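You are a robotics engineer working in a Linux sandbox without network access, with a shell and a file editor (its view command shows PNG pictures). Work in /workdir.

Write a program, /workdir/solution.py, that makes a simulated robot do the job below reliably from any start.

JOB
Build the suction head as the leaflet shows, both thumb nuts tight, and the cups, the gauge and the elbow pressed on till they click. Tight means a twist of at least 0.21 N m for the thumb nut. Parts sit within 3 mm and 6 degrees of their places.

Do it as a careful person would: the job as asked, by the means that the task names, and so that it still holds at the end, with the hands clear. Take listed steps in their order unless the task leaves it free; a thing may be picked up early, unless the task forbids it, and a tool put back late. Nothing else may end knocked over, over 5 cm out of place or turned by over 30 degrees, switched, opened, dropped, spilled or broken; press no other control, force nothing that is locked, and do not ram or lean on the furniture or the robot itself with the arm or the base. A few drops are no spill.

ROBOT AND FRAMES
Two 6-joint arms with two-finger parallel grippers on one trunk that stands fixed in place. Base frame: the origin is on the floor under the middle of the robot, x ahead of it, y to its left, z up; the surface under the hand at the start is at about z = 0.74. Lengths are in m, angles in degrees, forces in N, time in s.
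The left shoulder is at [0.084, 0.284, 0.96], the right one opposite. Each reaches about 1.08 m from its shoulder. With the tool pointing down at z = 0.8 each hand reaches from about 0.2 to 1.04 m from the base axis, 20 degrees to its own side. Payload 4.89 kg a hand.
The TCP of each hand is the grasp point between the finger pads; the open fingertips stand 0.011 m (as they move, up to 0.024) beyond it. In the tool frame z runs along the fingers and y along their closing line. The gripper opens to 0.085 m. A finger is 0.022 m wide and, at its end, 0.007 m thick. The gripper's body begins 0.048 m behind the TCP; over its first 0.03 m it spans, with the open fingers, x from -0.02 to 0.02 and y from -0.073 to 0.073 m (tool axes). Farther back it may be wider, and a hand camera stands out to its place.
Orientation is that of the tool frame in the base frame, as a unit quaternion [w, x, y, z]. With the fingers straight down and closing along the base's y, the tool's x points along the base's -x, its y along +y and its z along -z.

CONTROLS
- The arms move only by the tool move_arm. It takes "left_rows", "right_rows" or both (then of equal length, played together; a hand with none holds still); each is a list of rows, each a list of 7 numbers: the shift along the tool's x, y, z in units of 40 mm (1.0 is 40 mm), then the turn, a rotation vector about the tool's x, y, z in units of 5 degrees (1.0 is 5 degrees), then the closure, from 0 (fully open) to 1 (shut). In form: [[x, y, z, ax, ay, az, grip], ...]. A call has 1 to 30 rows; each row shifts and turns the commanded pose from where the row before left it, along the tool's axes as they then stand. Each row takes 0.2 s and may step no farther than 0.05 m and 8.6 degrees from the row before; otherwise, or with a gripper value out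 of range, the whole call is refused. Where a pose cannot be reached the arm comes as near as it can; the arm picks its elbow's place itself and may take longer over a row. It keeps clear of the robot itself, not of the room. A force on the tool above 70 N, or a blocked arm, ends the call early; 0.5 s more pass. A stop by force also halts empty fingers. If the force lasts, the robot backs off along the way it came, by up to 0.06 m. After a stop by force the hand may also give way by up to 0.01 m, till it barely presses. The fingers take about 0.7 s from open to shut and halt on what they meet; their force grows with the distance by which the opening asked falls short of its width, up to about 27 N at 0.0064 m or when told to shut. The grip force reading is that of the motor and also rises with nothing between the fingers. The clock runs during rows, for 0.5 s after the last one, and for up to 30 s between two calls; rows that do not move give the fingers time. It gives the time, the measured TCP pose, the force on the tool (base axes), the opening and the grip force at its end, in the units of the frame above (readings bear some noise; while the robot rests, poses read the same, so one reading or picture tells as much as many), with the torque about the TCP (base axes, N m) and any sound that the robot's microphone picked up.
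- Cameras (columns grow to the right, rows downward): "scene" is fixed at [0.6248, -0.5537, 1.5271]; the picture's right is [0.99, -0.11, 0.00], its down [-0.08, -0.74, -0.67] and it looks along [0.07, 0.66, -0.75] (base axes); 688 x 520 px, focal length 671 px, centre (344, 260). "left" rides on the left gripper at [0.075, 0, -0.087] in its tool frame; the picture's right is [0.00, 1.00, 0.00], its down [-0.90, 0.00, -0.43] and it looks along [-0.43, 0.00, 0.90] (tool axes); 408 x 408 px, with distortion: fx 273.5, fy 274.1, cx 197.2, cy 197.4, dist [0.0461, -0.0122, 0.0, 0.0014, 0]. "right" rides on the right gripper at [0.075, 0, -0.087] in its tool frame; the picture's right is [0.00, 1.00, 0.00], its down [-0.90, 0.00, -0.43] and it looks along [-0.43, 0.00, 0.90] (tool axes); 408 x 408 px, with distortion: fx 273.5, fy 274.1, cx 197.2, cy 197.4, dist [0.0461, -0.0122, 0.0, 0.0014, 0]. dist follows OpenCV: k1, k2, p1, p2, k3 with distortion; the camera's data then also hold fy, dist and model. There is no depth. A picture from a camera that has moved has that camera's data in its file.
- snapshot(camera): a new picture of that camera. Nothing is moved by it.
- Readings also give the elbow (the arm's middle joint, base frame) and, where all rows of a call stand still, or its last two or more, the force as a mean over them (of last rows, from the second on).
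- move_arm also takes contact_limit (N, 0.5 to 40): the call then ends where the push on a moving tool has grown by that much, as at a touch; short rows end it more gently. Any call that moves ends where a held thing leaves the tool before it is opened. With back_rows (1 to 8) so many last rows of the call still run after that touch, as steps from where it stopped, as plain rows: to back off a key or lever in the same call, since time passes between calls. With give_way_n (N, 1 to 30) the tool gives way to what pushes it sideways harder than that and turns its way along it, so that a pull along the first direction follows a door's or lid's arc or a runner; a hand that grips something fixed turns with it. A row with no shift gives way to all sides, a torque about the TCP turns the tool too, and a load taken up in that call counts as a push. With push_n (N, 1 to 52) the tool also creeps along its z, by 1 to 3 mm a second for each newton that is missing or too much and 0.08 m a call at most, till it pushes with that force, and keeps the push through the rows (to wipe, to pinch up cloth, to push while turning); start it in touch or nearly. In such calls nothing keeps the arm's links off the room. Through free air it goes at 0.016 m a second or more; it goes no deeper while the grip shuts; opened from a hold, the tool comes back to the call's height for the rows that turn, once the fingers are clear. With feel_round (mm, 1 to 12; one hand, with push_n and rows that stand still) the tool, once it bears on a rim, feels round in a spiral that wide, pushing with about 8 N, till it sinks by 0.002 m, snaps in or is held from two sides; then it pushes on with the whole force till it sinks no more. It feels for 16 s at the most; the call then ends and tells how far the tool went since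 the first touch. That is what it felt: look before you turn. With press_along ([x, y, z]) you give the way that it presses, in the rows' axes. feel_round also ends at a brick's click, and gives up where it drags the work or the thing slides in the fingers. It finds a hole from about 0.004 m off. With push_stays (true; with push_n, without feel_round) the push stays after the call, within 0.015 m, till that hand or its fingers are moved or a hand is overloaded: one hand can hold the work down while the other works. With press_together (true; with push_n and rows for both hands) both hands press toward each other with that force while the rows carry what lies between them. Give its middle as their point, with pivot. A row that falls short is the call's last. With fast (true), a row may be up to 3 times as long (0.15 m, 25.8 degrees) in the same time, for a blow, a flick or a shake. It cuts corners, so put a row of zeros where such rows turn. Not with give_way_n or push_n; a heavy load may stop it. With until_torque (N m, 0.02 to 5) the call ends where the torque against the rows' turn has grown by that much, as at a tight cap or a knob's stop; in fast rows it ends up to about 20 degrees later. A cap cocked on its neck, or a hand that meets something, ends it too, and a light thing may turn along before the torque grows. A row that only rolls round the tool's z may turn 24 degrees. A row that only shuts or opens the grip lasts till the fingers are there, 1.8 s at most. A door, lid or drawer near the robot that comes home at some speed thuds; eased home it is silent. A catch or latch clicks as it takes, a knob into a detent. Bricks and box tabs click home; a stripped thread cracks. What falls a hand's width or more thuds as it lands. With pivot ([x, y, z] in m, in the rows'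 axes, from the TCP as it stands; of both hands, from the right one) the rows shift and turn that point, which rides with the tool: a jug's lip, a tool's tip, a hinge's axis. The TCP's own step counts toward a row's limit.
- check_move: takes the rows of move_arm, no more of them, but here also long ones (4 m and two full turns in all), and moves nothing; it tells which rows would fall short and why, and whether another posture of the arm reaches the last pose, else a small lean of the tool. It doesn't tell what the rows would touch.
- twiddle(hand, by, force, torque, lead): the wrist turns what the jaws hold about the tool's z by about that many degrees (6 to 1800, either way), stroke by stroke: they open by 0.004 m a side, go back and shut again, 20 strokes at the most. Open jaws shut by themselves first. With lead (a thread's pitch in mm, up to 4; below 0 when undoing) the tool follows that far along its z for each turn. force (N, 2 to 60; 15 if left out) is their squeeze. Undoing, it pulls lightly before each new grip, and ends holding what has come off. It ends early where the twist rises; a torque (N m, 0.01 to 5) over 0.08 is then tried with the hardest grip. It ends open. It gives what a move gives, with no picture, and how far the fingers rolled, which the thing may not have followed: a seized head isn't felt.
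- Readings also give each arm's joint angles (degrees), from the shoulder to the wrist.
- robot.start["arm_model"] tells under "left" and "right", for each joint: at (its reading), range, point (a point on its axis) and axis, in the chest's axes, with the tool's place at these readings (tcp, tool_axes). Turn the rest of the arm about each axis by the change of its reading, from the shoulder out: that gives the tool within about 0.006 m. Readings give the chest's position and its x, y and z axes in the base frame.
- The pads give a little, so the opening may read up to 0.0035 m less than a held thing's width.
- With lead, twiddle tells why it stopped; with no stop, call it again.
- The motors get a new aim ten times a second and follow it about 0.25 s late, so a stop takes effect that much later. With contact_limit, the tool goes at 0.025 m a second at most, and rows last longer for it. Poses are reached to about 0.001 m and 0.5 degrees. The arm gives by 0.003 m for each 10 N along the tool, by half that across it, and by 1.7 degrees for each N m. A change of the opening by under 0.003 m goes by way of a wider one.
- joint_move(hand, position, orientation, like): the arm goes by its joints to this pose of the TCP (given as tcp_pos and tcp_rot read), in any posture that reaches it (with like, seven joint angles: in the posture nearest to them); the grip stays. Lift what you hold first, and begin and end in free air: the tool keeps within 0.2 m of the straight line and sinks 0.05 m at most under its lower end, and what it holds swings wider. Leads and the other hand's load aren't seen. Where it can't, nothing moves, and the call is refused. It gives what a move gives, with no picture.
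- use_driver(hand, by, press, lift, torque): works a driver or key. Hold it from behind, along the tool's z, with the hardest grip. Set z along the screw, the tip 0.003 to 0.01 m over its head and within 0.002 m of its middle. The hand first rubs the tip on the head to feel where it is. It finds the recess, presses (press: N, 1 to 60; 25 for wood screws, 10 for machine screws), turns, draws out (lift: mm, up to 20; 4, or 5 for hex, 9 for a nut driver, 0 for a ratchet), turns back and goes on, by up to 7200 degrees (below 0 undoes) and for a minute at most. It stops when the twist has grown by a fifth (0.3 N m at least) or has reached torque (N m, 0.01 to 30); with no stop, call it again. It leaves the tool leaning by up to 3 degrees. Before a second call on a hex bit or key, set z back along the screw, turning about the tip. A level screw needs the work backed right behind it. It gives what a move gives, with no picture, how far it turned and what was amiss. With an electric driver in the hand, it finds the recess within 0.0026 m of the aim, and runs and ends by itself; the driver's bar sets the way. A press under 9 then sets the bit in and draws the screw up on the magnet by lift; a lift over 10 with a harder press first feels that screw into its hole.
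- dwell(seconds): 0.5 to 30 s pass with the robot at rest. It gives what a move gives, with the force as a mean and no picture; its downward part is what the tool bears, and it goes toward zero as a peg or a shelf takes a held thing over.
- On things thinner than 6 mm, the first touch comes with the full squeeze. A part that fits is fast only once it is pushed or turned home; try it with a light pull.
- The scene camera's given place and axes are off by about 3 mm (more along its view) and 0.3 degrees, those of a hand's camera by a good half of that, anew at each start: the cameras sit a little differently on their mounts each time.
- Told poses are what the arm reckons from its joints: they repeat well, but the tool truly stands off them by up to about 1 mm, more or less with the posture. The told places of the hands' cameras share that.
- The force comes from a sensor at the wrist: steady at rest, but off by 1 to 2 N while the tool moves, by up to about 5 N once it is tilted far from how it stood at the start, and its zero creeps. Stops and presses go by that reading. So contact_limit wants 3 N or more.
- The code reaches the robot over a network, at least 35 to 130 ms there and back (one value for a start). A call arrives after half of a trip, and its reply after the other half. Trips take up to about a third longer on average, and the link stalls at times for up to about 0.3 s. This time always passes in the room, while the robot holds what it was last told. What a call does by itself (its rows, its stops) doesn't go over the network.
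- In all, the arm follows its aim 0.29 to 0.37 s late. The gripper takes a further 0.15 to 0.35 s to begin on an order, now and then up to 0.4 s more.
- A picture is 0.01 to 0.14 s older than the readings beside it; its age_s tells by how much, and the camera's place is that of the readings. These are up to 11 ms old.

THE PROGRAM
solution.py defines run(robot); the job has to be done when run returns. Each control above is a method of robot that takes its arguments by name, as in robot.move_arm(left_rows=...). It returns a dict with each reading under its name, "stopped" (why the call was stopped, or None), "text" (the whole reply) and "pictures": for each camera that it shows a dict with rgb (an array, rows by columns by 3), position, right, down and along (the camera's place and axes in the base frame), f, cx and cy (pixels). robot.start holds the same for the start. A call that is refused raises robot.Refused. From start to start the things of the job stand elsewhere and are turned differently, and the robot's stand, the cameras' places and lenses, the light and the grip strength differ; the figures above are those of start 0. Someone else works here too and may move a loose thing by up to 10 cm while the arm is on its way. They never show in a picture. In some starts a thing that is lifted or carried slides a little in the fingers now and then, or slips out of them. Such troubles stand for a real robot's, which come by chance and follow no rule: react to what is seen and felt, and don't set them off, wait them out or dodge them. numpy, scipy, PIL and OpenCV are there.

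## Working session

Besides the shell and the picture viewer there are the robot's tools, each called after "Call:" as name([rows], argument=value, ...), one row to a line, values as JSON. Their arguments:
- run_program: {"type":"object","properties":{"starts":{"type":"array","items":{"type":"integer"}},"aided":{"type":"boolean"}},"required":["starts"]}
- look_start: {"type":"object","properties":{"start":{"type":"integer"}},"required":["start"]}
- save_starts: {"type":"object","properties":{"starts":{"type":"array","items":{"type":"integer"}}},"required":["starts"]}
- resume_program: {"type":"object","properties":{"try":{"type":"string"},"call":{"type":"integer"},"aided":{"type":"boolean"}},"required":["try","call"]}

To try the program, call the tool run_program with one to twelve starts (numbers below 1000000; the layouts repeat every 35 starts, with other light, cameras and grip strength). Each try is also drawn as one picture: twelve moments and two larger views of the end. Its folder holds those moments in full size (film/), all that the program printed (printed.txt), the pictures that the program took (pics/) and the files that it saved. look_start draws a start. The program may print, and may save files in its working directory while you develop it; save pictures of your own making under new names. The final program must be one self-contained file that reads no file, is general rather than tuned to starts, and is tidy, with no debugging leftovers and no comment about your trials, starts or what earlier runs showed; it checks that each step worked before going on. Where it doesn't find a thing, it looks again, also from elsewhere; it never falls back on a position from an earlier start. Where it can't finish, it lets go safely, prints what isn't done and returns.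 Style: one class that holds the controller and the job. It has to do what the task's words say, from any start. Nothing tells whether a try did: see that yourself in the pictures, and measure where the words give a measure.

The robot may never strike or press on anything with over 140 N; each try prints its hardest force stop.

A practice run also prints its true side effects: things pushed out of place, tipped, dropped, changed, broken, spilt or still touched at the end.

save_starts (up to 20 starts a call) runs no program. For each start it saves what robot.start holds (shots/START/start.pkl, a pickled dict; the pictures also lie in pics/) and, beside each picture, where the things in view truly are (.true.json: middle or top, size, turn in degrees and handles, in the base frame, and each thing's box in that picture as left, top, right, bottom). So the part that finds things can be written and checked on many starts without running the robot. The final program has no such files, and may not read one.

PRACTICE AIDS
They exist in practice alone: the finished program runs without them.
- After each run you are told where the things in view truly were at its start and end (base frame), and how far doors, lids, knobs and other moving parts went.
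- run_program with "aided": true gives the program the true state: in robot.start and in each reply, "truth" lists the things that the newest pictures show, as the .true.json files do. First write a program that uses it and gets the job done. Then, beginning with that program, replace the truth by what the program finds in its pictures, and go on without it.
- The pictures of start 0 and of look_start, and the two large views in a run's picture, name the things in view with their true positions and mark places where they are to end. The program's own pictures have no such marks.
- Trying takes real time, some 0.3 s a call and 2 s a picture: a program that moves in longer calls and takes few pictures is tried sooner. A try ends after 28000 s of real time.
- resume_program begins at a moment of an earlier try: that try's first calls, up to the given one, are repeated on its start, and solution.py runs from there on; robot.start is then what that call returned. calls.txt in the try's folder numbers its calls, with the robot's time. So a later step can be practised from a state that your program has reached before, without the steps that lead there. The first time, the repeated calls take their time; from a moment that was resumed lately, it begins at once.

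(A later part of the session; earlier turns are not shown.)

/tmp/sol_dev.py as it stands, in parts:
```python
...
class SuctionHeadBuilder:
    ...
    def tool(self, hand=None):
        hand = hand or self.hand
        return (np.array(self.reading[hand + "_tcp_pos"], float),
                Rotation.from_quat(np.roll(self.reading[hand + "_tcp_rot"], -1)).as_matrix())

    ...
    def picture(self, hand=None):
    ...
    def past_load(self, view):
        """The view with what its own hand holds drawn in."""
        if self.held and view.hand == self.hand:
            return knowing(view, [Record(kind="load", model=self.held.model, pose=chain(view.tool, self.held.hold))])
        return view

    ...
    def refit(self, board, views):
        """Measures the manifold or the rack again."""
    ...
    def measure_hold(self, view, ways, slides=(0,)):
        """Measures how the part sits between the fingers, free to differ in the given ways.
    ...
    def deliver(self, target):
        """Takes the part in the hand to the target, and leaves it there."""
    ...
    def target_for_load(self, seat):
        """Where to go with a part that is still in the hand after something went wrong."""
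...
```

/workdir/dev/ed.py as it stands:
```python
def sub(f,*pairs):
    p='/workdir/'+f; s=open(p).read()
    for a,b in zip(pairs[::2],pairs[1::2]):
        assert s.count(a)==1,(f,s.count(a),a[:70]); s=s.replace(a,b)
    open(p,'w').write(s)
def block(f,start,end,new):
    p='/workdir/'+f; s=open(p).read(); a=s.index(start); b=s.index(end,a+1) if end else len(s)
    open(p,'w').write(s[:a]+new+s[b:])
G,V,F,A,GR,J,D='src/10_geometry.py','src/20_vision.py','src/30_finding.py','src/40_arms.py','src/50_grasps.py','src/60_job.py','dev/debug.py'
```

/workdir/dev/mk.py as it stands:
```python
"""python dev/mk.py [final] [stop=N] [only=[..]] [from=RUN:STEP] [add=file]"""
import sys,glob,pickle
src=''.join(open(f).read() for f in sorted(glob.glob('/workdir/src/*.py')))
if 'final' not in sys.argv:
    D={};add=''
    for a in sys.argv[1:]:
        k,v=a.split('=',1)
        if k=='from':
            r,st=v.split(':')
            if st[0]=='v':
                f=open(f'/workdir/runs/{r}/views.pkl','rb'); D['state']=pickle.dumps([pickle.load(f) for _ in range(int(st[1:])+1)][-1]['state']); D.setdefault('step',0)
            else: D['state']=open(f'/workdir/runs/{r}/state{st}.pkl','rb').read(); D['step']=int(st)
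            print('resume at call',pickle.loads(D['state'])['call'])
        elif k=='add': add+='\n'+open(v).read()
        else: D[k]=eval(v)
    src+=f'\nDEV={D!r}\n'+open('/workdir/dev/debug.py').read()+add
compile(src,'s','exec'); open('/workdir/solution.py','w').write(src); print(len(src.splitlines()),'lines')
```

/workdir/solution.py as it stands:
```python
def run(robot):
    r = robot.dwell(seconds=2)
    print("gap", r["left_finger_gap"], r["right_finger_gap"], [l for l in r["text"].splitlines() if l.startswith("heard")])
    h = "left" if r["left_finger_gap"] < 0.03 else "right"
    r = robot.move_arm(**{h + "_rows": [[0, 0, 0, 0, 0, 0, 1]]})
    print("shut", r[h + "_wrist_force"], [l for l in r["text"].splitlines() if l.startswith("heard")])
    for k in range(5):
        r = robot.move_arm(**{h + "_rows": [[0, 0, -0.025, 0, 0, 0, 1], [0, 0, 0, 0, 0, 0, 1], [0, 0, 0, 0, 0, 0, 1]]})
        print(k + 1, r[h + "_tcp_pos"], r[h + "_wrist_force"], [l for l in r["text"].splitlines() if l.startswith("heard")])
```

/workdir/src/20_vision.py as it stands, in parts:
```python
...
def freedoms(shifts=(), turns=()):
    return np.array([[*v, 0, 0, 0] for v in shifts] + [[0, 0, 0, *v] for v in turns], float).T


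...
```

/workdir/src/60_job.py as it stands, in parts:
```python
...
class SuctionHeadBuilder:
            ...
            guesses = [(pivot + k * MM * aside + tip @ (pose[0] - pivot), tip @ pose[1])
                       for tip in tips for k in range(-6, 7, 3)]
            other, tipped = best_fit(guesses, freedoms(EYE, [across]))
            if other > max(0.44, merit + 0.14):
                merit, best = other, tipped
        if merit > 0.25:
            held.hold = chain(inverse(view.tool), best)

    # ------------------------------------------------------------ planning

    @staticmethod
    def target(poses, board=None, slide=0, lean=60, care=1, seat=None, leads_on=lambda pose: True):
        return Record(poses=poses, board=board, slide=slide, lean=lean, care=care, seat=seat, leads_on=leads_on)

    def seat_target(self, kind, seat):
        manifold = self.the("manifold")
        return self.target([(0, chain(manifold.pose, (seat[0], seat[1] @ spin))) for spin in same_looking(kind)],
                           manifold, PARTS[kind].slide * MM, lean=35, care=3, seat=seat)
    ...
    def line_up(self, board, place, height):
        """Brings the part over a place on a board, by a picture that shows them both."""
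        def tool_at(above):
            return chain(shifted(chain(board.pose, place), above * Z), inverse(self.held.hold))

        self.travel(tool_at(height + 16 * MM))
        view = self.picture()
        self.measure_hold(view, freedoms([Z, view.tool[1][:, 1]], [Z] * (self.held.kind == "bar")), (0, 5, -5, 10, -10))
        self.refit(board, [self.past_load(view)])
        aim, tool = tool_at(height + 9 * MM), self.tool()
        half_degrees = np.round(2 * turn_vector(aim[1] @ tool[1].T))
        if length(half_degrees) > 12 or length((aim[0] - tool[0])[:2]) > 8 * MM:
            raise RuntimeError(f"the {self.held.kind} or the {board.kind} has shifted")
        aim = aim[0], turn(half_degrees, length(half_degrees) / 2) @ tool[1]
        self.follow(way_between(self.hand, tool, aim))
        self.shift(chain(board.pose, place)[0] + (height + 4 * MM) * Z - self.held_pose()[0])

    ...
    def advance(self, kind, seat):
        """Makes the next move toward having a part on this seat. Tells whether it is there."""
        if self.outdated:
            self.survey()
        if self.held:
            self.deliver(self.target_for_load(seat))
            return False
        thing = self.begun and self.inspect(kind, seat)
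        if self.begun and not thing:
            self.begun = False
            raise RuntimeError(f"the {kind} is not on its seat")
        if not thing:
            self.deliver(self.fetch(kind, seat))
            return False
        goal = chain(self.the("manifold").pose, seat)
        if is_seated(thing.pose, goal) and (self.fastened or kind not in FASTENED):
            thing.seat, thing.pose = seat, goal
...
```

```bash
cd /workdir && cat > /tmp/e.py <<'EOF'
exec(open('/workdir/dev/ed.py').read())
sub(J,'''        view = self.picture()
        self.measure_hold(view, freedoms([Z, view.tool[1][:, 1]], [Z] * (self.held.kind == "bar")), (0, 5, -5, 10, -10))
        self.refit(board, [self.past_load(view)])
''','''        self.refit(board, [self.check_hold()])
''',
'''    # ------------------------------------------------------------ planning
''','''    def check_hold(self):
        """Measures by a new picture how far the part has slid in the fingers. Gives the picture."""
        view, kind = self.picture(), self.held.kind
        self.measure_hold(view, freedoms([Z, view.tool[1][:, 1]], [Z] * (kind == "bar")),
                          range(-10, 31 if kind == "stem" else 11, 5))
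        return self.past_load(view)

    # ------------------------------------------------------------ planning
''',
'''        if self.held:
            self.deliver(self.target_for_load(seat))
            return False
''','''        if self.held:
            self.check_hold()
            self.deliver(self.target_for_load(seat))
            return False
''')
EOF
python /tmp/e.py && python dev/mk.py && cat src/10_geometry.py src/20_vision.py
```

```text
1842 lines
"""Builds the suction head of the leaflet with two arms and their cameras.

Every thing is known by its shape. It is found by colour, and its pose is then measured by
fitting the edges of that shape to pictures. A pose is a pair (position, rotation matrix).
"""
import itertools
import re
from functools import lru_cache
from types import SimpleNamespace as Record

import cv2
import numpy as np
from scipy.spatial import ConvexHull, cKDTree
from scipy.spatial.transform import Rotation

MM = 0.001
X, Y, Z = EYE = np.eye(3)
FINGERS_DOWN = np.diag([-1.0, 1.0, -1.0])
TABLE = 0.740


# ---------------------------------------------------------------- poses

def first(pair):
    return pair[0]


def unit(v):
    return v / np.maximum(np.linalg.norm(v, axis=-1, keepdims=True), 1e-12)


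def length(v):
    return np.linalg.norm(v, axis=-1)


def turn(axis, degrees):
    return cv2.Rodrigues(unit(np.asarray(axis, float)) * np.radians(degrees))[0]


def turn_vector(rotation):
    return Rotation.from_matrix(rotation).as_rotvec(degrees=True)


def angle(a, b):
    return np.degrees(np.arccos(np.clip(unit(a) @ unit(b), -1, 1)))


def heading(v):
    return np.degrees(np.arctan2(v[1], v[0]))


def wrap(degrees):
    return (degrees + 180) % 360 - 180


def turn_onto(a, b):
    """The least rotation that takes the direction a to b."""
    axis = np.cross(a, b)
    return turn(axis if length(axis) > 1e-9 else np.cross(a, X + 0.3 * Y), angle(a, b))


def chain(a, b):
    return a[0] + a[1] @ b[0], a[1] @ b[1]


def inverse(pose):
    return -pose[1].T @ pose[0], pose[1].T


def carry(pose, points):
    return np.asarray(points) @ pose[1].T + pose[0]


def shifted(pose, by):
    return pose[0] + by, pose[1]


# ---------------------------------------------------------------- shapes (sizes in mm)

def ring(radius, z, at=(0, 0), sides=32):
    a = np.arange(sides) * 2 * np.pi / sides
    return np.c_[at[0] + radius * np.cos(a), at[1] + radius * np.sin(a), np.full(sides, z)]


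def cone(r0, z0, r1, z1, at=(0, 0), sides=32):
    return np.r_[ring(r0, z0, at, sides), ring(r1, z1, at, sides)]


def rod(radius, z0, z1, at=(0, 0), sides=32):
    return cone(radius, z0, radius, z1, at, sides)


def block(xs, ys, zs):
    return np.array(list(itertools.product(xs, ys, zs)), float)


def bore(radius, z, at=(0, 0), facing=1):
    return ring(radius, z, at, 20), facing * Z


def shape(bodies, bores=(), spacing=1.5):
    """A union of convex bodies, with points along each line that can show as an edge."""
    edges, planes, cloud = [], [], []
    for corners in bodies:
        hull = ConvexHull(corners)
        planes.append(np.unique(hull.equations.round(6), axis=0) * [1, 1, 1, MM])
        for face, (ids, others) in enumerate(zip(hull.simplices, hull.neighbors)):
            for k, other in enumerate(others):
                n1, n2 = hull.equations[[face, other], :3]
                if other > face and n1 @ n2 < 0.9999:
                    a, b = corners[np.delete(ids, k)]
                    count = max(1, round(length(b - a) / spacing))
                    edges += [(a + (b - a) * (i + 0.5) / count, unit(b - a), n1, n2)
                              for i in range(count)]
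            a, b, c = corners[ids]
            count = int(max(length(b - a), length(c - a)) / 3) + 1
            i, j = np.triu_indices(count + 1)
            cloud.append(a + (np.outer(i, b - a) + np.outer(count - j, c - a)) / count)
    for points, normal in bores:
        along = unit(np.roll(points, -1, 0) - np.roll(points, 1, 0))
        edges += [(p, t, normal, normal) for p, t in zip(points, along)]
    points, along, n1, n2 = np.array(edges).transpose(1, 0, 2)
    cloud = np.concatenate(cloud)
    cloud = cloud[np.argsort(-length(cloud - cloud.mean(0)))]
    cloud = cloud[np.unique((cloud / (2 * spacing + 1)).round(), axis=0, return_index=True)[1]]
    corners = np.concatenate(bodies) * MM
    return Record(bodies=[b * MM for b in bodies], planes=planes, cloud=cloud * MM, corners=corners,
                  middle=(corners.min(0) + corners.max(0)) / 2, points=points * MM, along=along,
                  n1=n1, n2=n2, crease=~np.isclose((n1 * n2).sum(1), 0.95, atol=0.0499))


STEM_HOLES = [(x, 22) for x in (-66, -22, 22, 66)]
POSTS = [(-116, 22), (116, 22)]
GAUGE_PORT, AIR_PORT = (-44, -22), (44, -22)
RACK_HOLES = [(x, y) for x in (-60, 0) for y in (-30, 30)]
SPARE_HOLES = [(65, -30), (65, 30)]
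PEGS = [(x, y) for x in (-72, -24, 24, 72) for y in (2, 52)] + [(-40, -53), (40, -53)]

SHAPES = {
    "manifold": shape([block((-132, 132), (-42, 42), (0, 20))]
                      + [rod(6.5, 20, 49.5, at) for at in POSTS]
                      + [rod(4, 49.5, 69, at) for at in POSTS],
                      [bore(5.2, 20, at) for at in STEM_HOLES]
                      + [bore(4.15, 20, at) for at in (GAUGE_PORT, AIR_PORT)], 3),
    "rack": shape([block((-95, 95), (-60, 60), (0, 18))],
                  [bore(4.5, 18, at) for at in SPARE_HOLES]
                  + [bore(5.5, 18, at) for at in RACK_HOLES], 3),
    "plate": shape([block((-98, 98), (-81, 81), (0, 8))] + [rod(2, 8, 12, at) for at in PEGS], [], 3),
    "rest": shape([block((x - 6, x + 6), (-22, 22), (0, 14)) for x in (-78, 78)]
                  + [block((-78, 78), (-6, 6), (0, 4))], [], 3),
    "leaflet": shape([np.r_[block((-212, 212), (0, 160), (0, 3)), block((-212, 212), [135], [267])]], [], 5),
    "wall": shape([block((0, 1300), (130, 131), (0, 750))], [], 22),
    "bar": shape([block((-128, 128), (-12, 12), (0, 6))],
                 [bore(4.5, 6, (x, 0)) for x, _ in STEM_HOLES + POSTS], 2.5),
    "stem": shape([np.r_[ring(4, 0), rod(5, 1, 12)], rod(8, 12, 18), rod(4, 18, 63),
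                   np.r_[rod(3, 63, 73), ring(2, 74)]], [bore(1.3, 74)]),
    "sleeve": shape([rod(8, 0, 24)], [bore(4.4, 24), bore(4.4, 0, facing=-1)]),
    "nut": shape([rod(8, 0, 4), rod(13.7, 4, 15)], [bore(4.2, 15), bore(4.8, 0, facing=-1)]),
    "cup": shape([rod(7, 0, 9), cone(7, 9, 12.3, 12.5), cone(12.3, 12.5, 8.5, 16.8),
                  cone(8.5, 16.8, 14.1, 23.9)], [bore(4.4, 0, facing=-1)]),
    "gauge": shape([rod(4, 0.5, 12), rod(6.5, 12, 22),
                    np.r_[rod(20, 22.5, 38.7), ring(19.85, 39.2), ring(19.55, 39.6), ring(19, 40)]],
                   [bore(1.7, 40)]),
    "elbow": shape([rod(4, 0.5, 12), rod(7.2, 12, 17.2, sides=6),
                    block((-7.1, 7.1), (-7.1, 7.1), (17.2, 34.5)),
                    rod(6.5, 7.1, 18, (27, 0))[:, ::-1], rod(6.9, 18, 21.1, (27, 0))[:, ::-1]],
                   [(ring(3.8, 21.1, (27, 0), 20)[:, ::-1], X)]),
}

# tilts: how it can lie. The rest are mm above its foot: where it is thickest, the band on which
# the fingers bear, how low a fingertip should and may come, and how far it slides to its seat.
PARTS = {kind: Record(tilts=tilts, thickest=thickest, band=band, tip=tip, lowest=lowest, slide=slide,
                      spigot=kind in ("stem", "gauge", "elbow"))
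         for kind, tilts, thickest, band, tip, lowest, slide in [
             ("stem", (0, 25, 50, 68, 82, 95, 106, 118), 15, (26, 63), 44, 19.5, 12),
             ("sleeve", (0, 90), 12, (0, 24), 8, 2, 56),
             ("bar", (0,), 3, (0, 6), -4, -12, 32),
             ("nut", (0, 22, 45, 90, 180), 9, (4, 15), 4.5, 2, 13),
             ("cup", (0, 67, 81, 180), 15, (20, 24), 9, 4, 10),
             ("gauge", (0, 54, 90, 180), 31, (23, 39), 22, 15, 12),
             ("elbow", (0, 48, -90, 180), 25, (17, 34), 19, 14.5, 12)]}
BELLOWS = (11, 14), 24.6  # the band and the width by which a cup is taken from behind
STEM_ENDS = [((12, 18), 16), ((56, 73), 8)]  # the same for a stem whose middle is hemmed in

# The leaflet, step by step: each part and its pose in the manifold's frame.
LEAFLET = [(kind, (np.array([x, y, z]) * MM, turn(Z, yaw)))
           for kind, places, z, yaw in [
               ("stem", STEM_HOLES, 8, 0), ("sleeve", STEM_HOLES, 26, 0), ("bar", [(0, 22)], 50, 0),
               ("nut", POSTS, 56, 0), ("cup", STEM_HOLES, 72, 0), ("gauge", [GAUGE_PORT], 8, 0),
               ("elbow", [AIR_PORT], 8, -90)]
           for x, y in places]
CLICKING = ("cup", "gauge", "elbow")
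FASTENED = STUBBY = CLICKING + ("nut",)


def thing_at(kind, pose):
    return Record(kind=kind, model=SHAPES[kind], pose=pose, seat=None, merit=1)


def middle_of(thing):
    return carry(thing.pose, thing.model.middle)


def fingertip(gap):
    """How far the fingertips stand beyond the TCP at this opening."""
    return np.sqrt(0.0572 ** 2 - (gap / 2 - 0.0055) ** 2) - 0.0330


def hand_blocks(gap):
    """Fingers, links, body, camera and wrist as boxes in the tool frame: (low, high) in mm."""
    half, tip = gap / 2 / MM, fingertip(gap) / MM
    side = [((-11, half, tip - 38), (11, half + 7.5, tip)),
            ((-8, half + 7, tip - 38), (8, half + 14, tip - 6)),
            ((-14, half, tip - 58), (14, half + 32, tip - 37)),
            ((-20, half, -95), (20, (half + 100) / 2, -46)),
            ((-20, 0, -95), (20, 72, -62))]
    both = [box for a, b in side for box in ((a, b), ((a[0], -b[1], a[2]), (b[0], -a[1], b[2])))]
    middle = [((-31, -40, -100), (31, 40, -68)), ((-40, -40, -300), (40, 40, -93)),
              ((-57, -20, -120), (-30, 20, -78)), ((38, -18, -125), (97, 18, -82))]
    return np.array(both + middle, float)


@lru_cache(maxsize=None)
def hand_shape(gap_mm):
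    return shape([block(*zip(*b)) for b in hand_blocks(gap_mm * MM)[:10]], spacing=20)


# ---------------------------------------------------------------- measuring in pictures

BOARDS = ["plate", "rack", "manifold", "bar"]


def make_view(picture):
    u, _, vt = np.linalg.svd(np.array([picture[k] for k in ("right", "down", "along")], float).T)
    lens = np.array([[picture["f"], 0, picture["cx"]],
                     [0, picture.get("fy", picture["f"]), picture["cy"]], [0, 0, 1.0]])
    rgb = np.asarray(picture["rgb"], np.float32)
    dist = np.array(picture.get("dist", np.zeros(5)), float)
    pixels = np.mgrid[:rgb.shape[1], :rgb.shape[0]].T.reshape(-1, 1, 2).astype(np.float32)
    flat = cv2.undistortPoints(pixels, lens, dist).reshape(*rgb.shape[:2], 2)
    return Record(rgb=rgb, eye=np.array(picture["position"], float), axes=u @ vt, lens=lens, dist=dist,
                  rays=unit(np.dstack([flat, np.ones(rgb.shape[:2], np.float32)])),
                  depth=np.full(rgb.shape[:2], 9, np.float32), ground=np.ones(rgb.shape[:2], np.uint8))


def project(view, points):
    local = (np.asarray(points) - view.eye) @ view.axes
    x, y = np.moveaxis(np.clip(local[..., :2] / np.maximum(local[..., 2:], 1e-3), -1.6, 1.6), -1, 0)
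    k1, k2, p1, p2, k3 = view.dist
    r2 = x * x + y * y
    near = np.minimum(r2, 1.5)
    gain = 1 + near * (k1 + near * (k2 + near * k3))
    bent = np.stack([x * gain + 2 * p1 * x * y + p2 * (r2 + 2 * x * x),
                     y * gain + 2 * p2 * x * y + p1 * (r2 + 2 * y * y)], -1)
    return bent * view.lens.diagonal()[:2] + view.lens[:2, 2]


def sample(image, pixels):
    pixels = np.asarray(pixels, np.float32)
    return cv2.remap(image, pixels[..., 0], pixels[..., 1], cv2.INTER_LINEAR,
                     borderMode=cv2.BORDER_REPLICATE)


def lookup(image, pixels):
    """The image at the nearest pixels, and zero along and beyond its border."""
    height, width = image.shape
    u, v = np.moveaxis(np.round(pixels).astype(int), -1, 0)
    inside = (u > 2) & (v > 2) & (u < width - 3) & (v < height - 3)
    return inside * image[v.clip(0, height - 1), u.clip(0, width - 1)]


def in_sight(view, points):
    return length(points - view.eye) < lookup(view.depth, project(view, points)) + 6 * MM


def silhouette(view, model, pose):
    mask = np.zeros(view.depth.shape, np.uint8)
    for body in model.bodies:
        outline = cv2.convexHull((project(view, carry(pose, body)) * 16).astype(np.int32))
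        cv2.fillConvexPoly(mask, outline, 1, cv2.LINE_8, 4)
    return mask


def disc(radius):
    return cv2.getStructuringElement(cv2.MORPH_ELLIPSE, (2 * radius + 1,) * 2)


def knowing(view, things):
    """The view with these things drawn into its maps.

    depth tells how far one sees at each pixel. ground is 1 where that should be the table, a
    number of its own on the top of each board, and 0 on the rest of what is known.
    """
    depth, ground = np.full_like(view.depth, 9), np.zeros_like(view.ground)
    for thing in things:
        eye = carry(inverse(thing.pose), view.eye)
        for body, planes in zip(thing.model.bodies, thing.model.planes):
            pixels = project(view, carry(thing.pose, body)).astype(int)
            margin = 2 + np.ptp(pixels, axis=0).max() // 4
            (u0, v0), (u1, v1) = np.maximum([pixels.min(0) - margin, pixels.max(0) + margin], 0)
            window = np.s_[v0:v1, u0:u1] if margin < 80 else np.s_[:, :]
            normals = (planes[:, :3] @ thing.pose[1].T @ view.axes).astype(np.float32)
            rate = np.tensordot(normals, view.rays[window], (1, 2)) + np.float32(1e-12)
            cut = -(planes[:, :3] @ eye + planes[:, 3]).astype(np.float32)[:, None, None] / rate
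            enter, leave = np.where(rate < 0, cut, 0).max(0), np.where(rate > 0, cut, 9).min(0)
            hit = (enter < leave) & (enter < depth[window])
            depth[window][hit], ground[window][hit] = enter[hit], 0
            if thing.kind in BOARDS and body is thing.model.bodies[0]:
                ground[window][hit & (enter == cut[planes[:, 2].argmax()])] = 2 + BOARDS.index(thing.kind)
    depth = cv2.erode(depth, disc(3))
    ground = np.where(depth < view.depth + 6 * MM, cv2.erode(ground, disc(2)), view.ground)
    return Record(**{**vars(view), "depth": np.minimum(depth, view.depth),
                     "ground": np.where(depth < 9, ground, view.ground)})


def visible_edges(view, model, pose):
    """Points of the shape that show as edges: in its frame, in the picture, and their normals."""
    to_eye = carry(inverse(pose), view.eye) - model.points
    front1, front2 = (to_eye * model.n1).sum(1) > 0, (to_eye * model.n2).sum(1) > 0
    ids = np.flatnonzero((front1 != front2) | (model.crease & front1))
    for planes in model.planes:
        outside = model.points[ids] @ planes[:, :3].T + planes[:, 3] + 0.04 * MM
        rate = to_eye[ids] @ planes[:, :3].T + 1e-12
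        cut = -outside / rate
        enter, leave = np.where(rate < 0, cut, 0).max(1), np.where(rate > 0, cut, 1).min(1)
        ids = ids[enter >= leave]
    ids = ids[in_sight(view, carry(pose, model.points[ids]))]
    pixels = project(view, carry(pose, model.points[ids]))
    step = project(view, carry(pose, model.points[ids] + 0.1 * MM * model.along[ids])) - pixels
    return model.points[ids], pixels, unit(step[:, ::-1] * [1, -1])


def nearest_edges(view, pixels, normals, reach):
    """How far along each normal the picture has an edge (pixels), and how clear it is (0..1)."""
    steps = np.arange(-round(2 * reach) - 2, round(2 * reach) + 3) / 2
    line = pixels[:, None] + steps[:, None] * normals[:, None]
    aside = normals[:, None, ::-1] * [1, -1]
    profile = sum(sample(view.rgb, line + k * aside) for k in (-0.8, 0, 0.8)) / 3
    slope = length(profile[:, 2:] - profile[:, :-2])
    before, here, after = slope[:, :-2], slope[:, 1:-1], slope[:, 2:]
    clear = here ** 2 / (here ** 2 + (4 + 0.06 * profile[:, 2:-2].mean(2)) ** 2)
    worth = clear * here ** 0.3 * np.exp(-(steps[2:-2] / reach) ** 2)
    worth[(here < before) | (here < after)] = 0
    best = np.arange(len(pixels)), worth.argmax(1)
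    bend = np.minimum(before[best] - 2 * here[best] + after[best], -1e-6)
    offset = steps[2:-2][best[1]] + np.clip(0.25 * (before[best] - after[best]) / bend, -0.5, 0.5)
    return offset, clear[best] * (worth[best] > 0)


def edge_terms(view, model, pose, reach):
    """Each edge point: where it is, pixels across the edge for a metre's shift, miss, weight."""
    local, pixels, normals = visible_edges(view, model, pose)
    if len(local) < 4:
        return np.zeros((0, 3)), np.zeros((0, 3)), np.zeros(0), np.zeros(0)
    points = carry(pose, local)
    moved = project(view, points[:, None] + 1e-5 * EYE) - pixels[:, None]
    miss, clear = nearest_edges(view, pixels, normals, reach)
    weight = clear / (1 + (miss / (0.35 * reach)) ** 2) ** 1.5
    return points, (moved * normals[:, None]).sum(2) / 1e-5, miss, weight


def freedoms(shifts=(), turns=()):
    return np.array([[*v, 0, 0, 0] for v in shifts] + [[0, 0, 0, *v] for v in turns], float).T


ANY_WAY = freedoms(EYE, EYE)
LEVEL = freedoms(EYE, [Z])
SLIDING = freedoms([X, Y], [Z])


def fit_pose(model, pose, views, ways=ANY_WAY, reaches=(6, 5, 4, 3, 2.5, 2, 1.5, 1.5)):
    """Moves the pose in the given ways till the shape's edges lie on those of the pictures."""
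    size = length(np.ptp(model.corners, axis=0)) / 2
    damping = ways.T @ np.diag([1, 1, 1] + [size ** 2] * 3) @ ways * 5e5
    for reach in reaches:
        middle = carry(pose, model.middle)
        points, gain, miss, weight = map(np.concatenate, zip(
            *(edge_terms(view, model, pose, reach) for view in views)))
        slopes = np.c_[gain, np.cross(points - middle, gain)] @ ways
        step = ways @ np.linalg.solve(slopes.T * weight @ slopes + damping, slopes.T @ (weight * miss))
        rotation = cv2.Rodrigues(step[3:])[0]
        pose = middle + step[:3] + rotation @ (pose[0] - middle), rotation @ pose[1]
    return pose


def support(model, pose, views):
    """The share of the shape's edges that the pictures show at this pose."""
    weights = np.concatenate([[]] + [edge_terms(view, model, pose, 3)[3] for view in views])
    return weights.sum() / (len(weights) + 5)


def fit_mount(model, pose, views):
    """Shift and turn of a hand camera (tool frame) with which all views of a thing on the table agree."""
    apparent = [fit_pose(model, slide_search(model, pose, [view], 12 * MM)[1], [view], LEVEL) for view in views]
    rough = np.linalg.lstsq(np.concatenate([np.c_[-view.tool[1], X, Y] for view in views]),
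                            np.concatenate([seen[0] - pose[0] for seen in apparent]), rcond=0.05)[0]
    mount, pose = np.r_[rough[:3], 0, 0, 0], shifted(pose, np.r_[rough[3:], 0])
    prior = np.diag([0, 0, 1e14, 0] + [1 / 0.002 ** 2] * 3 + [1 / 0.004 ** 2] * 3) * 5
    for reach in (6, 5, 4, 3, 2.5, 2, 1.5, 1.5):
        normal, right = prior + 1e-3 * np.eye(10), -prior @ np.r_[np.zeros(4), mount]
        for view in (remounted(view, mount) for view in views):
            points, gain, miss, weight = edge_terms(view, model, pose, reach)
            slopes = np.c_[gain, np.cross(points - pose[0], gain)[:, 2], -gain @ view.tool[1],
                           -np.cross(points - view.eye, gain) @ view.tool[1]]
            normal = normal + slopes.T * weight @ slopes
            right = right + slopes.T @ (weight * miss)
        step = np.linalg.solve(normal, right)
        pose = pose[0] + step[:3], turn(Z, np.degrees(step[3])) @ pose[1]
        mount += step[4:]
    return mount, pose


def remounted(view, mount):
    axes = view.tool[1]
    return Record(**{**vars(view), "eye": view.eye + axes @ mount[:3],
                     "axes": cv2.Rodrigues(axes @ mount[3:])[0] @ view.axes})
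```

```bash
cd /workdir && cat src/30_finding.py
```

```text
# ---------------------------------------------------------------- finding things

def colours(view):
    """Which pixels have the colour of the table, and of each kind of thing."""
    r, g, b = np.moveaxis(view.rgb + 5, -1, 0)
    green = (g > 1.22 * r) & (g > b)
    lit = np.median(g[green]) if green.any() else 128
    orange = (r > 1.45 * g) & (r > 1.8 * b)
    brass = (((r > 1.35 * b) & (g > 1.2 * b)) | ((r > b) & (g > 1.45 * b))) & (r < 1.7 * g)
    blue = (b > 1.25 * g) & (b > 1.5 * r)
    dark = (np.maximum(r, g) < 0.6 * lit) & ~orange & ~blue
    pale = (r > 0.35 * lit) & (g < 1.5 * r) & (r < 1.6 * b)
    return {"table": green, "cup": orange, "stem": brass, "bar": blue, "sleeve": pale,
            "nut": dark | (pale & (g < 1.05 * lit)), "gauge": pale | dark, "elbow": pale | blue}


def grid(middle, half_x, half_y, step):
    x, y = np.mgrid[-half_x:half_x + step / 2:step, -half_y:half_y + step / 2:step]
    return np.dstack([x, y, 0 * x]) + middle


def ground_height(things, points):
    """The height of the table under each point, or of a board that lies there or right beside."""
    heights = np.full(np.shape(points)[:-1], TABLE)
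    for board in (thing for thing in things if thing.kind in BOARDS):
        corner = board.model.bodies[0].max(0)
        over = (abs(carry(inverse(board.pose), points)) < corner + 3 * MM)[..., :2].all(-1)
        heights = np.where(over, np.maximum(heights, board.pose[0][2] + corner[2]), heights)
    return heights


def slide_search(model, pose, views, radius, step=2 * MM):
    """The level shift of the pose at which its edges meet the most contrast: (merit, pose)."""
    shifts = grid(np.zeros(3), radius, radius, step).reshape(-1, 3)
    middle, merit, count = carry(pose, model.middle), np.zeros(len(shifts)), 10
    for view in views:
        _, pixels, normals = visible_edges(view, model, pose)
        if len(pixels):
            some = np.s_[::len(pixels) // 60 + 1]
            at = pixels[some] + (project(view, middle + shifts) - project(view, middle))[:, None]
            across = normals[some] * max(1.2, 0.6 * step * view.lens[0, 0] / length(middle - view.eye))
            a, b = sample(view.rgb, at + across), sample(view.rgb, at - across)
            contrast = ((a - b) ** 2).sum(2)
            merit += (contrast / (contrast + (12 + 0.04 * (a + b).sum(2)) ** 2)).sum(1)
            count += at.shape[1]
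    return merit.max() / count, shifted(pose, shifts[merit.argmax()])


def mostly(views, masks, points, least=1):
    """Whether each point falls on the mask in most of the views that tell, and whether any does."""
    pixels = [project(view, points) for view in views]
    seen = np.array([lookup(view.ground, at) > 0 for view, at in zip(views, pixels)])
    hits = np.array([lookup(mask, at) for mask, at in zip(masks, pixels)])
    return (hits & seen).sum(0) >= np.maximum(least, 0.7 * seen.sum(0)), seen.any(0)


def find_table(views):
    """The edges of the table as rows (outward normal, offset)."""
    cells = grid((0.8, 0, TABLE), 0.46, 0.8, 4 * MM)
    green, _ = mostly(views, [view.colours["table"] for view in views], cells)
    labels = cv2.connectedComponents(cv2.medianBlur(np.uint8(green), 5))[1]
    largest = labels == 1 + np.bincount(labels.ravel())[1:].argmax()
    return ConvexHull(cells[largest][:, :2]).equations


def from_edge(table, points):
    return -(np.asarray(points)[..., :2] @ table[:, :2].T + table[:, 2]).max(-1)


def outline_guess(kind, views):
    """Where on the table a patch of the size of this large thing has bare table round it."""
    step, body = 4 * MM, SHAPES[kind].bodies[0]
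    cells = grid((0.8, 0, TABLE + min(body[:, 2].max(), 16 * MM) / 2), 0.46, 0.76, step)
    filled, seen = mostly(views, [~view.colours["table"] for view in views], cells)
    filled, bare = np.float32(filled), np.float32(seen & ~filled)
    low, high, yaws = body.min(0)[:2], body.max(0)[:2], range(0, 180, 3)
    outer_low, outer_high = low - 12 * MM, high + 12 * MM
    if kind == "leaflet":
        high[1] = outer_high[1] = 60 * MM
        yaws = range(-135, -44, 3)
    best, patch = (-1, None), grid(np.zeros(3), 0.24, 0.24, step)
    for yaw in yaws:
        local = (patch @ turn(Z, yaw))[..., :2]
        inside = ((local > low) & (local < high)).all(2)
        border = ((local > outer_low) & (local < outer_high)).all(2) & ~inside
        match = (cv2.filter2D(filled, -1, inside / inside.sum(), borderType=cv2.BORDER_CONSTANT) ** 2
                 * cv2.filter2D(bare, -1, border / border.sum(), borderType=cv2.BORDER_CONSTANT))
        if match.max() > best[0]:
            x, y, _ = cells.reshape(-1, 3)[match.argmax()]
            best = match.max(), (np.array([x, y, TABLE]), turn(Z, yaw))
    return best[1] if best[0] > 0.3 else None


def nearest_views(views, point, count):
    showing = [view for view in views if in_sight(view, point + 10 * MM * np.r_[EYE, -EYE[:2]]).sum() > 1]
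    return sorted(showing, key=lambda view: length(view.eye - point))[:count]


def find_large(kind, views):
    """The pose of the manifold, the rack, the plate or the leaflet, or None."""
    guess, model = outline_guess(kind, views), SHAPES[kind]
    if guess is None:
        return None
    views, found = nearest_views(views, guess[0], 6), []
    for flip in (0,) if kind == "leaflet" else (0, 180):
        tries = [slide_search(model, (guess[0], turn(Z, flip + yaw) @ guess[1]), views, 8 * MM)
                 for yaw in np.arange(-4.5, 5, 1.5)]
        pose = fit_pose(model, max(tries, key=first)[1], views, SLIDING)
        merit = support(model, pose, views)
        if kind == "rack":
            collars = carry(pose, [(x * MM, y * MM, 23 * MM) for x, y in RACK_HOLES])
            merit += np.mean([lookup(view.colours["stem"], project(view, collars)) for view in views])
        found.append((merit, pose))
    return max(found, key=first)[1]


def settle_bar(pose, views):
    """The bar's pose near this one: level, unless the pictures clearly say otherwise."""
    model = SHAPES["bar"]
    free = fit_pose(model, fit_pose(model, pose, views), views)
    level = fit_pose(model, (free[0], turn(Z, heading(free[1][:, 0]))), views, LEVEL)
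    return level if support(model, level, views) > 0.88 * support(model, free, views) else free


def find_bar(views, table):
    """The pose of the bar, from the space that looks blue from all sides, or None."""
    layers = [grid((0.78, 0, TABLE + z * MM), 0.4, 0.7, 6 * MM) for z in range(3, 100, 7)]
    blue = np.concatenate([cells[mostly(views, [view.colours["bar"] for view in views], cells, 2)[0]]
                           for cells in layers])
    blue = blue[from_edge(table, blue) > -0.04]
    if len(blue) < 40:
        return None
    lines = [(a, unit(b - a)) for a, b in np.random.default_rng(0).choice(blue, (200, 2))]
    blue = max((blue[(length(np.cross(blue - a, way)) < 16 * MM) & (length(blue - a) < 0.2)]
                for a, way in lines if way.any()), key=len)
    along = np.linalg.svd(blue - blue.mean(0), full_matrices=False)[2][0]
    along *= np.sign(along[1]) or 1
    middle = blue.mean(0) + along * np.percentile((blue - blue.mean(0)) @ along, (1, 99)).mean()
    axes = turn_onto(along * [1, 1, 0], along) @ turn(Z, heading(along))
    views = nearest_views(views, middle, 6)
    tries = [slide_search(SHAPES["bar"], (middle + z * MM * Z, axes @ turn(X, roll)), views, 8 * MM)
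             for z in range(-11, 6, 4) for roll in range(-90, 90, 30)]
    pose = settle_bar(max(tries, key=first)[1], views) if views else None
    return pose if pose and presence("bar", pose, views) > 0.25 else None


def unexplained(view):
    """Pixels that differ from the table or the board that should show there; shadows do not."""
    odd = np.zeros(view.ground.shape, bool)
    for number in np.unique(view.ground[view.ground > 0]):
        region = view.ground == number
        plain = region & (view.colours["table"] if number == 1 else ~view.colours["cup"])
        for _ in range(2):
            weight = plain.astype(np.float32)
            usual = cv2.blur(view.rgb * weight[..., None], (91, 91)) / (
                cv2.blur(weight, (91, 91))[..., None] + 1e-4) + 1
            shade = (view.rgb * usual).sum(2) / (usual ** 2).sum(2)
            shade = shade.clip(0.4, 1.25) if number == 1 else shade.clip(0.85, 1.02)
            differs = length(view.rgb - shade[..., None] * usual) > 0.17 * shade * length(usual) + 5
            plain = plain & ~differs
        odd |= region & differs
    odd = cv2.morphologyEx(np.uint8(odd), cv2.MORPH_CLOSE, disc(2))
    _, labels, sizes, _ = cv2.connectedComponentsWithStats(1 - odd, connectivity=4)
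    return (odd > 0) | (sizes[labels, cv2.CC_STAT_AREA] < 400)


def resting_poses(kind, place):
    """Each way in which a part can lie with its thickest part over this place on the ground.

    On a board it may also stand in a hole, or lean down from there to the table.
    """
    part, model, rise = PARTS[kind], SHAPES[kind], place[2] - TABLE
    attitudes = [turn(Y, tilt) for tilt in part.tilts]
    if kind == "elbow":
        attitudes += [turn(X, 90), turn(X, -90)]
    for attitude in attitudes:
        heights, erect = [-(model.corners @ attitude[2]).min()], abs(attitude[2, 2]) > 0.99
        if rise > 15 * MM and part.spigot and attitude[2, 2] > 0.99:
            heights.append(-12 * MM)
        elif rise > 0 and (attitude[2, 2] < -0.2 if kind == "stem" else kind == "nut" and not erect):
            heights = [heights[0] - rise] + heights * (kind == "nut")
        step = 360 if erect and kind != "elbow" else 10 if kind == "stem" else 20
        for yaw, height in itertools.product(range(0, 360, step), heights):
            axes = turn(Z, yaw) @ attitude
            yield place - axes[:, 2] * [1, 1, 0] * part.thickest * MM + height * Z, axes


def place_of(thing, things):
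    """The place on the ground under a part's thickest part."""
    x, y, _ = point = carry(thing.pose, PARTS[thing.kind].thickest * MM * Z)
    return np.array([x, y, ground_height(things, point)])


def presence(kind, pose, views):
    """How well edges and colour bear out this part in this pose, as far as it is in sight."""
    model, tinted = SHAPES[kind], []
    for view in views:
        nearer = length(carry(pose, model.middle) - view.eye) < view.depth + 10 * MM
        tinted += list(view.colours[kind][nearer & (silhouette(view, model, pose) > 0)])
    return support(model, pose, views) * min(1, 1.5 * np.sum(tinted) / (len(tinted) + 10))


def still_there(known, views):
    """The part as it lies now, if its edges show about where it was; else None."""
    thing = thing_at(known.kind, fit_pose(known.model, known.pose, views, LEVEL))
    thing.merit = presence(thing.kind, thing.pose, views)
    return thing if thing.merit > 0.28 else None


def is_seated(pose, goal):
    """Whether a part is on its seat. As it can't be lower than that, a low fit counts for less."""
    off, turned = chain(inverse(goal), pose)
    return length(off * [1, 1, 1 if off[2] > 0 else 0.6]) < 3 * MM and length(turn_vector(turned)) < 5


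def likeness(kind, pose, views):
    """How well edges, colour and the bare ground round it agree with this part in this pose.

    On the grey boards, shadows look odd too, and in a glare a nut's top does not.
    """
    model, counts = SHAPES[kind], np.array([0, 10, 0, 10.0])
    for view in views:
        mask = silhouette(view, model, pose)
        wide = round(1 / length(carry(pose, model.middle) - view.eye)) + 1
        open_ground, tinted = view.ground > 0, view.colours[kind]
        inside = open_ground & (mask > 0)
        rim = open_ground & (cv2.dilate(mask, disc(wide)) > cv2.dilate(mask, disc(2)))
        anyway = np.where((view.ground[inside] > 1) & (kind == "nut"), 0.75, 0.3)
        spill = (tinted & view.odd)[rim] * np.where(view.ground[rim] > 1, 0.5, 1)
        counts += [(tinted[inside] * np.maximum(anyway, view.odd[inside])).sum(),
                   0.8 * inside.sum() + 0.2 * mask.sum(), spill.sum(), rim.sum()]
    return support(model, pose, views) * counts[0] / counts[1] * (1 - counts[2] / counts[3]) ** 2


def identify(place, views):
    """The part, and its pose, that best explains what lies at this place: (likeness, thing)."""
    patch = np.concatenate([grid(place + z * Z, 4 * MM, 4 * MM, 2 * MM) for z in (7 * MM, 30 * MM)])
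    views, guesses, found = nearest_views(views, place + 10 * MM * Z, 4), [], [(0, None)]
    for kind in (kind for kind in PARTS if views and kind != "bar"):
        tinted, odd = np.sum([[lookup(mask & (view.ground > 0), project(view, patch)).sum()
                               for mask in (view.odd & view.colours[kind], view.odd)] for view in views], 0)
        if tinted >= 0.25 * odd and (odd or kind == "nut"):
            tries = [slide_search(SHAPES[kind], pose, views[:3], 8 * MM) for pose in resting_poses(kind, place)]
            tries.sort(key=lambda guess: -guess[0] * np.mean(
                [0.3 + lookup(view.colours[kind], project(view, carry(guess[1], SHAPES[kind].cloud)))
                 for view in views[:3]]))
            guesses += [(kind, pose) for k, (_, pose) in enumerate(tries)
                        if k < 4 or (kind != "elbow" and abs(pose[1][2, 2]) > 0.99)]
    for kind, pose in guesses:
        pose = fit_pose(SHAPES[kind], pose, views, SLIDING, (4, 3, 2, 1.5))
        found.append((likeness(kind, pose, views), thing_at(kind, pose)))
    for _, thing in sorted(found[1:], key=first)[-4:]:
        pose = fit_pose(thing.model, thing.pose, views, ANY_WAY, (6, 6, 5, 5, 4, 4, 3, 3, 2, 2, 1.5))
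        raised = carry(pose, thing.model.middle)[2] - middle_of(thing)[2]
        if angle(pose[1][:, 2], thing.pose[1][:, 2]) < 5 and abs(raised) < 3 * MM:
            pose = fit_pose(thing.model, shifted(pose, -raised * Z), views, freedoms([X, Y], EYE))
        if -2 * MM < carry(pose, thing.model.corners)[:, 2].min() - TABLE < place[2] - TABLE + 6 * MM:
            found.append((0.88 * likeness(thing.kind, pose, views), thing_at(thing.kind, pose)))
    return max(found, key=first)


def overlaps(thing, others):
    """Whether a part would reach into other things, its spigot apart."""
    cloud = thing.model.cloud
    points = carry(thing.pose, cloud[cloud[:, 2] >= 12 * MM * PARTS[thing.kind].spigot])
    inside = [(carry(inverse(other.pose), points) @ planes[:, :3].T + planes[:, 3]).max(1) < -2 * MM
              for other in others for planes in other.model.planes]
    return np.any(inside, axis=0).mean() > 0.1


def beside(views, things):
    """The views with these things drawn in, and with what is left over marked as odd."""
    views = [knowing(view, things) for view in views]
    for view in views:
        view.odd = unexplained(view)
    return views


def find_parts(views, table, middle, half_x, half_y, things, expected=()):
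    """The small parts in this area that are not yet among the things."""
    views = beside(views, things)
    odd, found = [view.odd for view in views], []
    places = [(np.inf, place_of(thing, things), None) for thing in expected]
    cells = grid(middle, half_x + 0.04, half_y + 0.04, 2 * MM)
    cells[..., 2] = ground_height(things, cells)
    on_table = from_edge(table, cells) > -4 * MM
    wanted = on_table & (abs(cells - middle)[..., :2] < (half_x, half_y)).all(2)
    for height, least in ((7 * MM, 1.3), (23 * MM, 2.8)):
        filled, seen = mostly(views, odd, cells + height * Z)
        clutter = cv2.dilate(cv2.erode(np.uint8(filled | ~on_table), disc(18)), disc(19))
        size = cv2.distanceTransform(np.uint8(filled > clutter), cv2.DIST_L2, 5)
        size = (size + cv2.GaussianBlur(size, (0, 0), 1)) / 2
        peaks = wanted & (size >= least) & (size > cv2.dilate(size, disc(1)) - 0.5)
        places += [(s, p, height) for s, p in zip(size[peaks], cells[peaks])]
    tried, doubtful = [np.zeros(3)], []

    def accept(merit, thing):
        if not overlaps(thing, things + found):
            thing.merit = merit
            found.append(thing)
            views[:] = [knowing(view, [thing]) for view in views]

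    for _, place, height in sorted(places, key=first, reverse=True):
        explained = height and not mostly(views, odd, place + height * Z)[0]
        if explained or length(np.array(tried) - place).min() < 10 * MM:
            continue
        tried.append(place)
        merit, thing = identify(place, views)
        if merit > 0.12 and length(place_of(thing, things) - place) > 4 * MM:
            merit, thing = max((merit, thing), identify(place_of(thing, things), views), key=first)
        if merit > 0.42:
            accept(merit, thing)
        elif merit > 0.2:
            doubtful.append((merit, thing))
    for merit, thing in sorted(doubtful, key=first, reverse=True):
        if likeness(thing.kind, thing.pose, nearest_views(views, middle_of(thing), 4)) > 0.18:
            accept(merit, thing)
    return found
```

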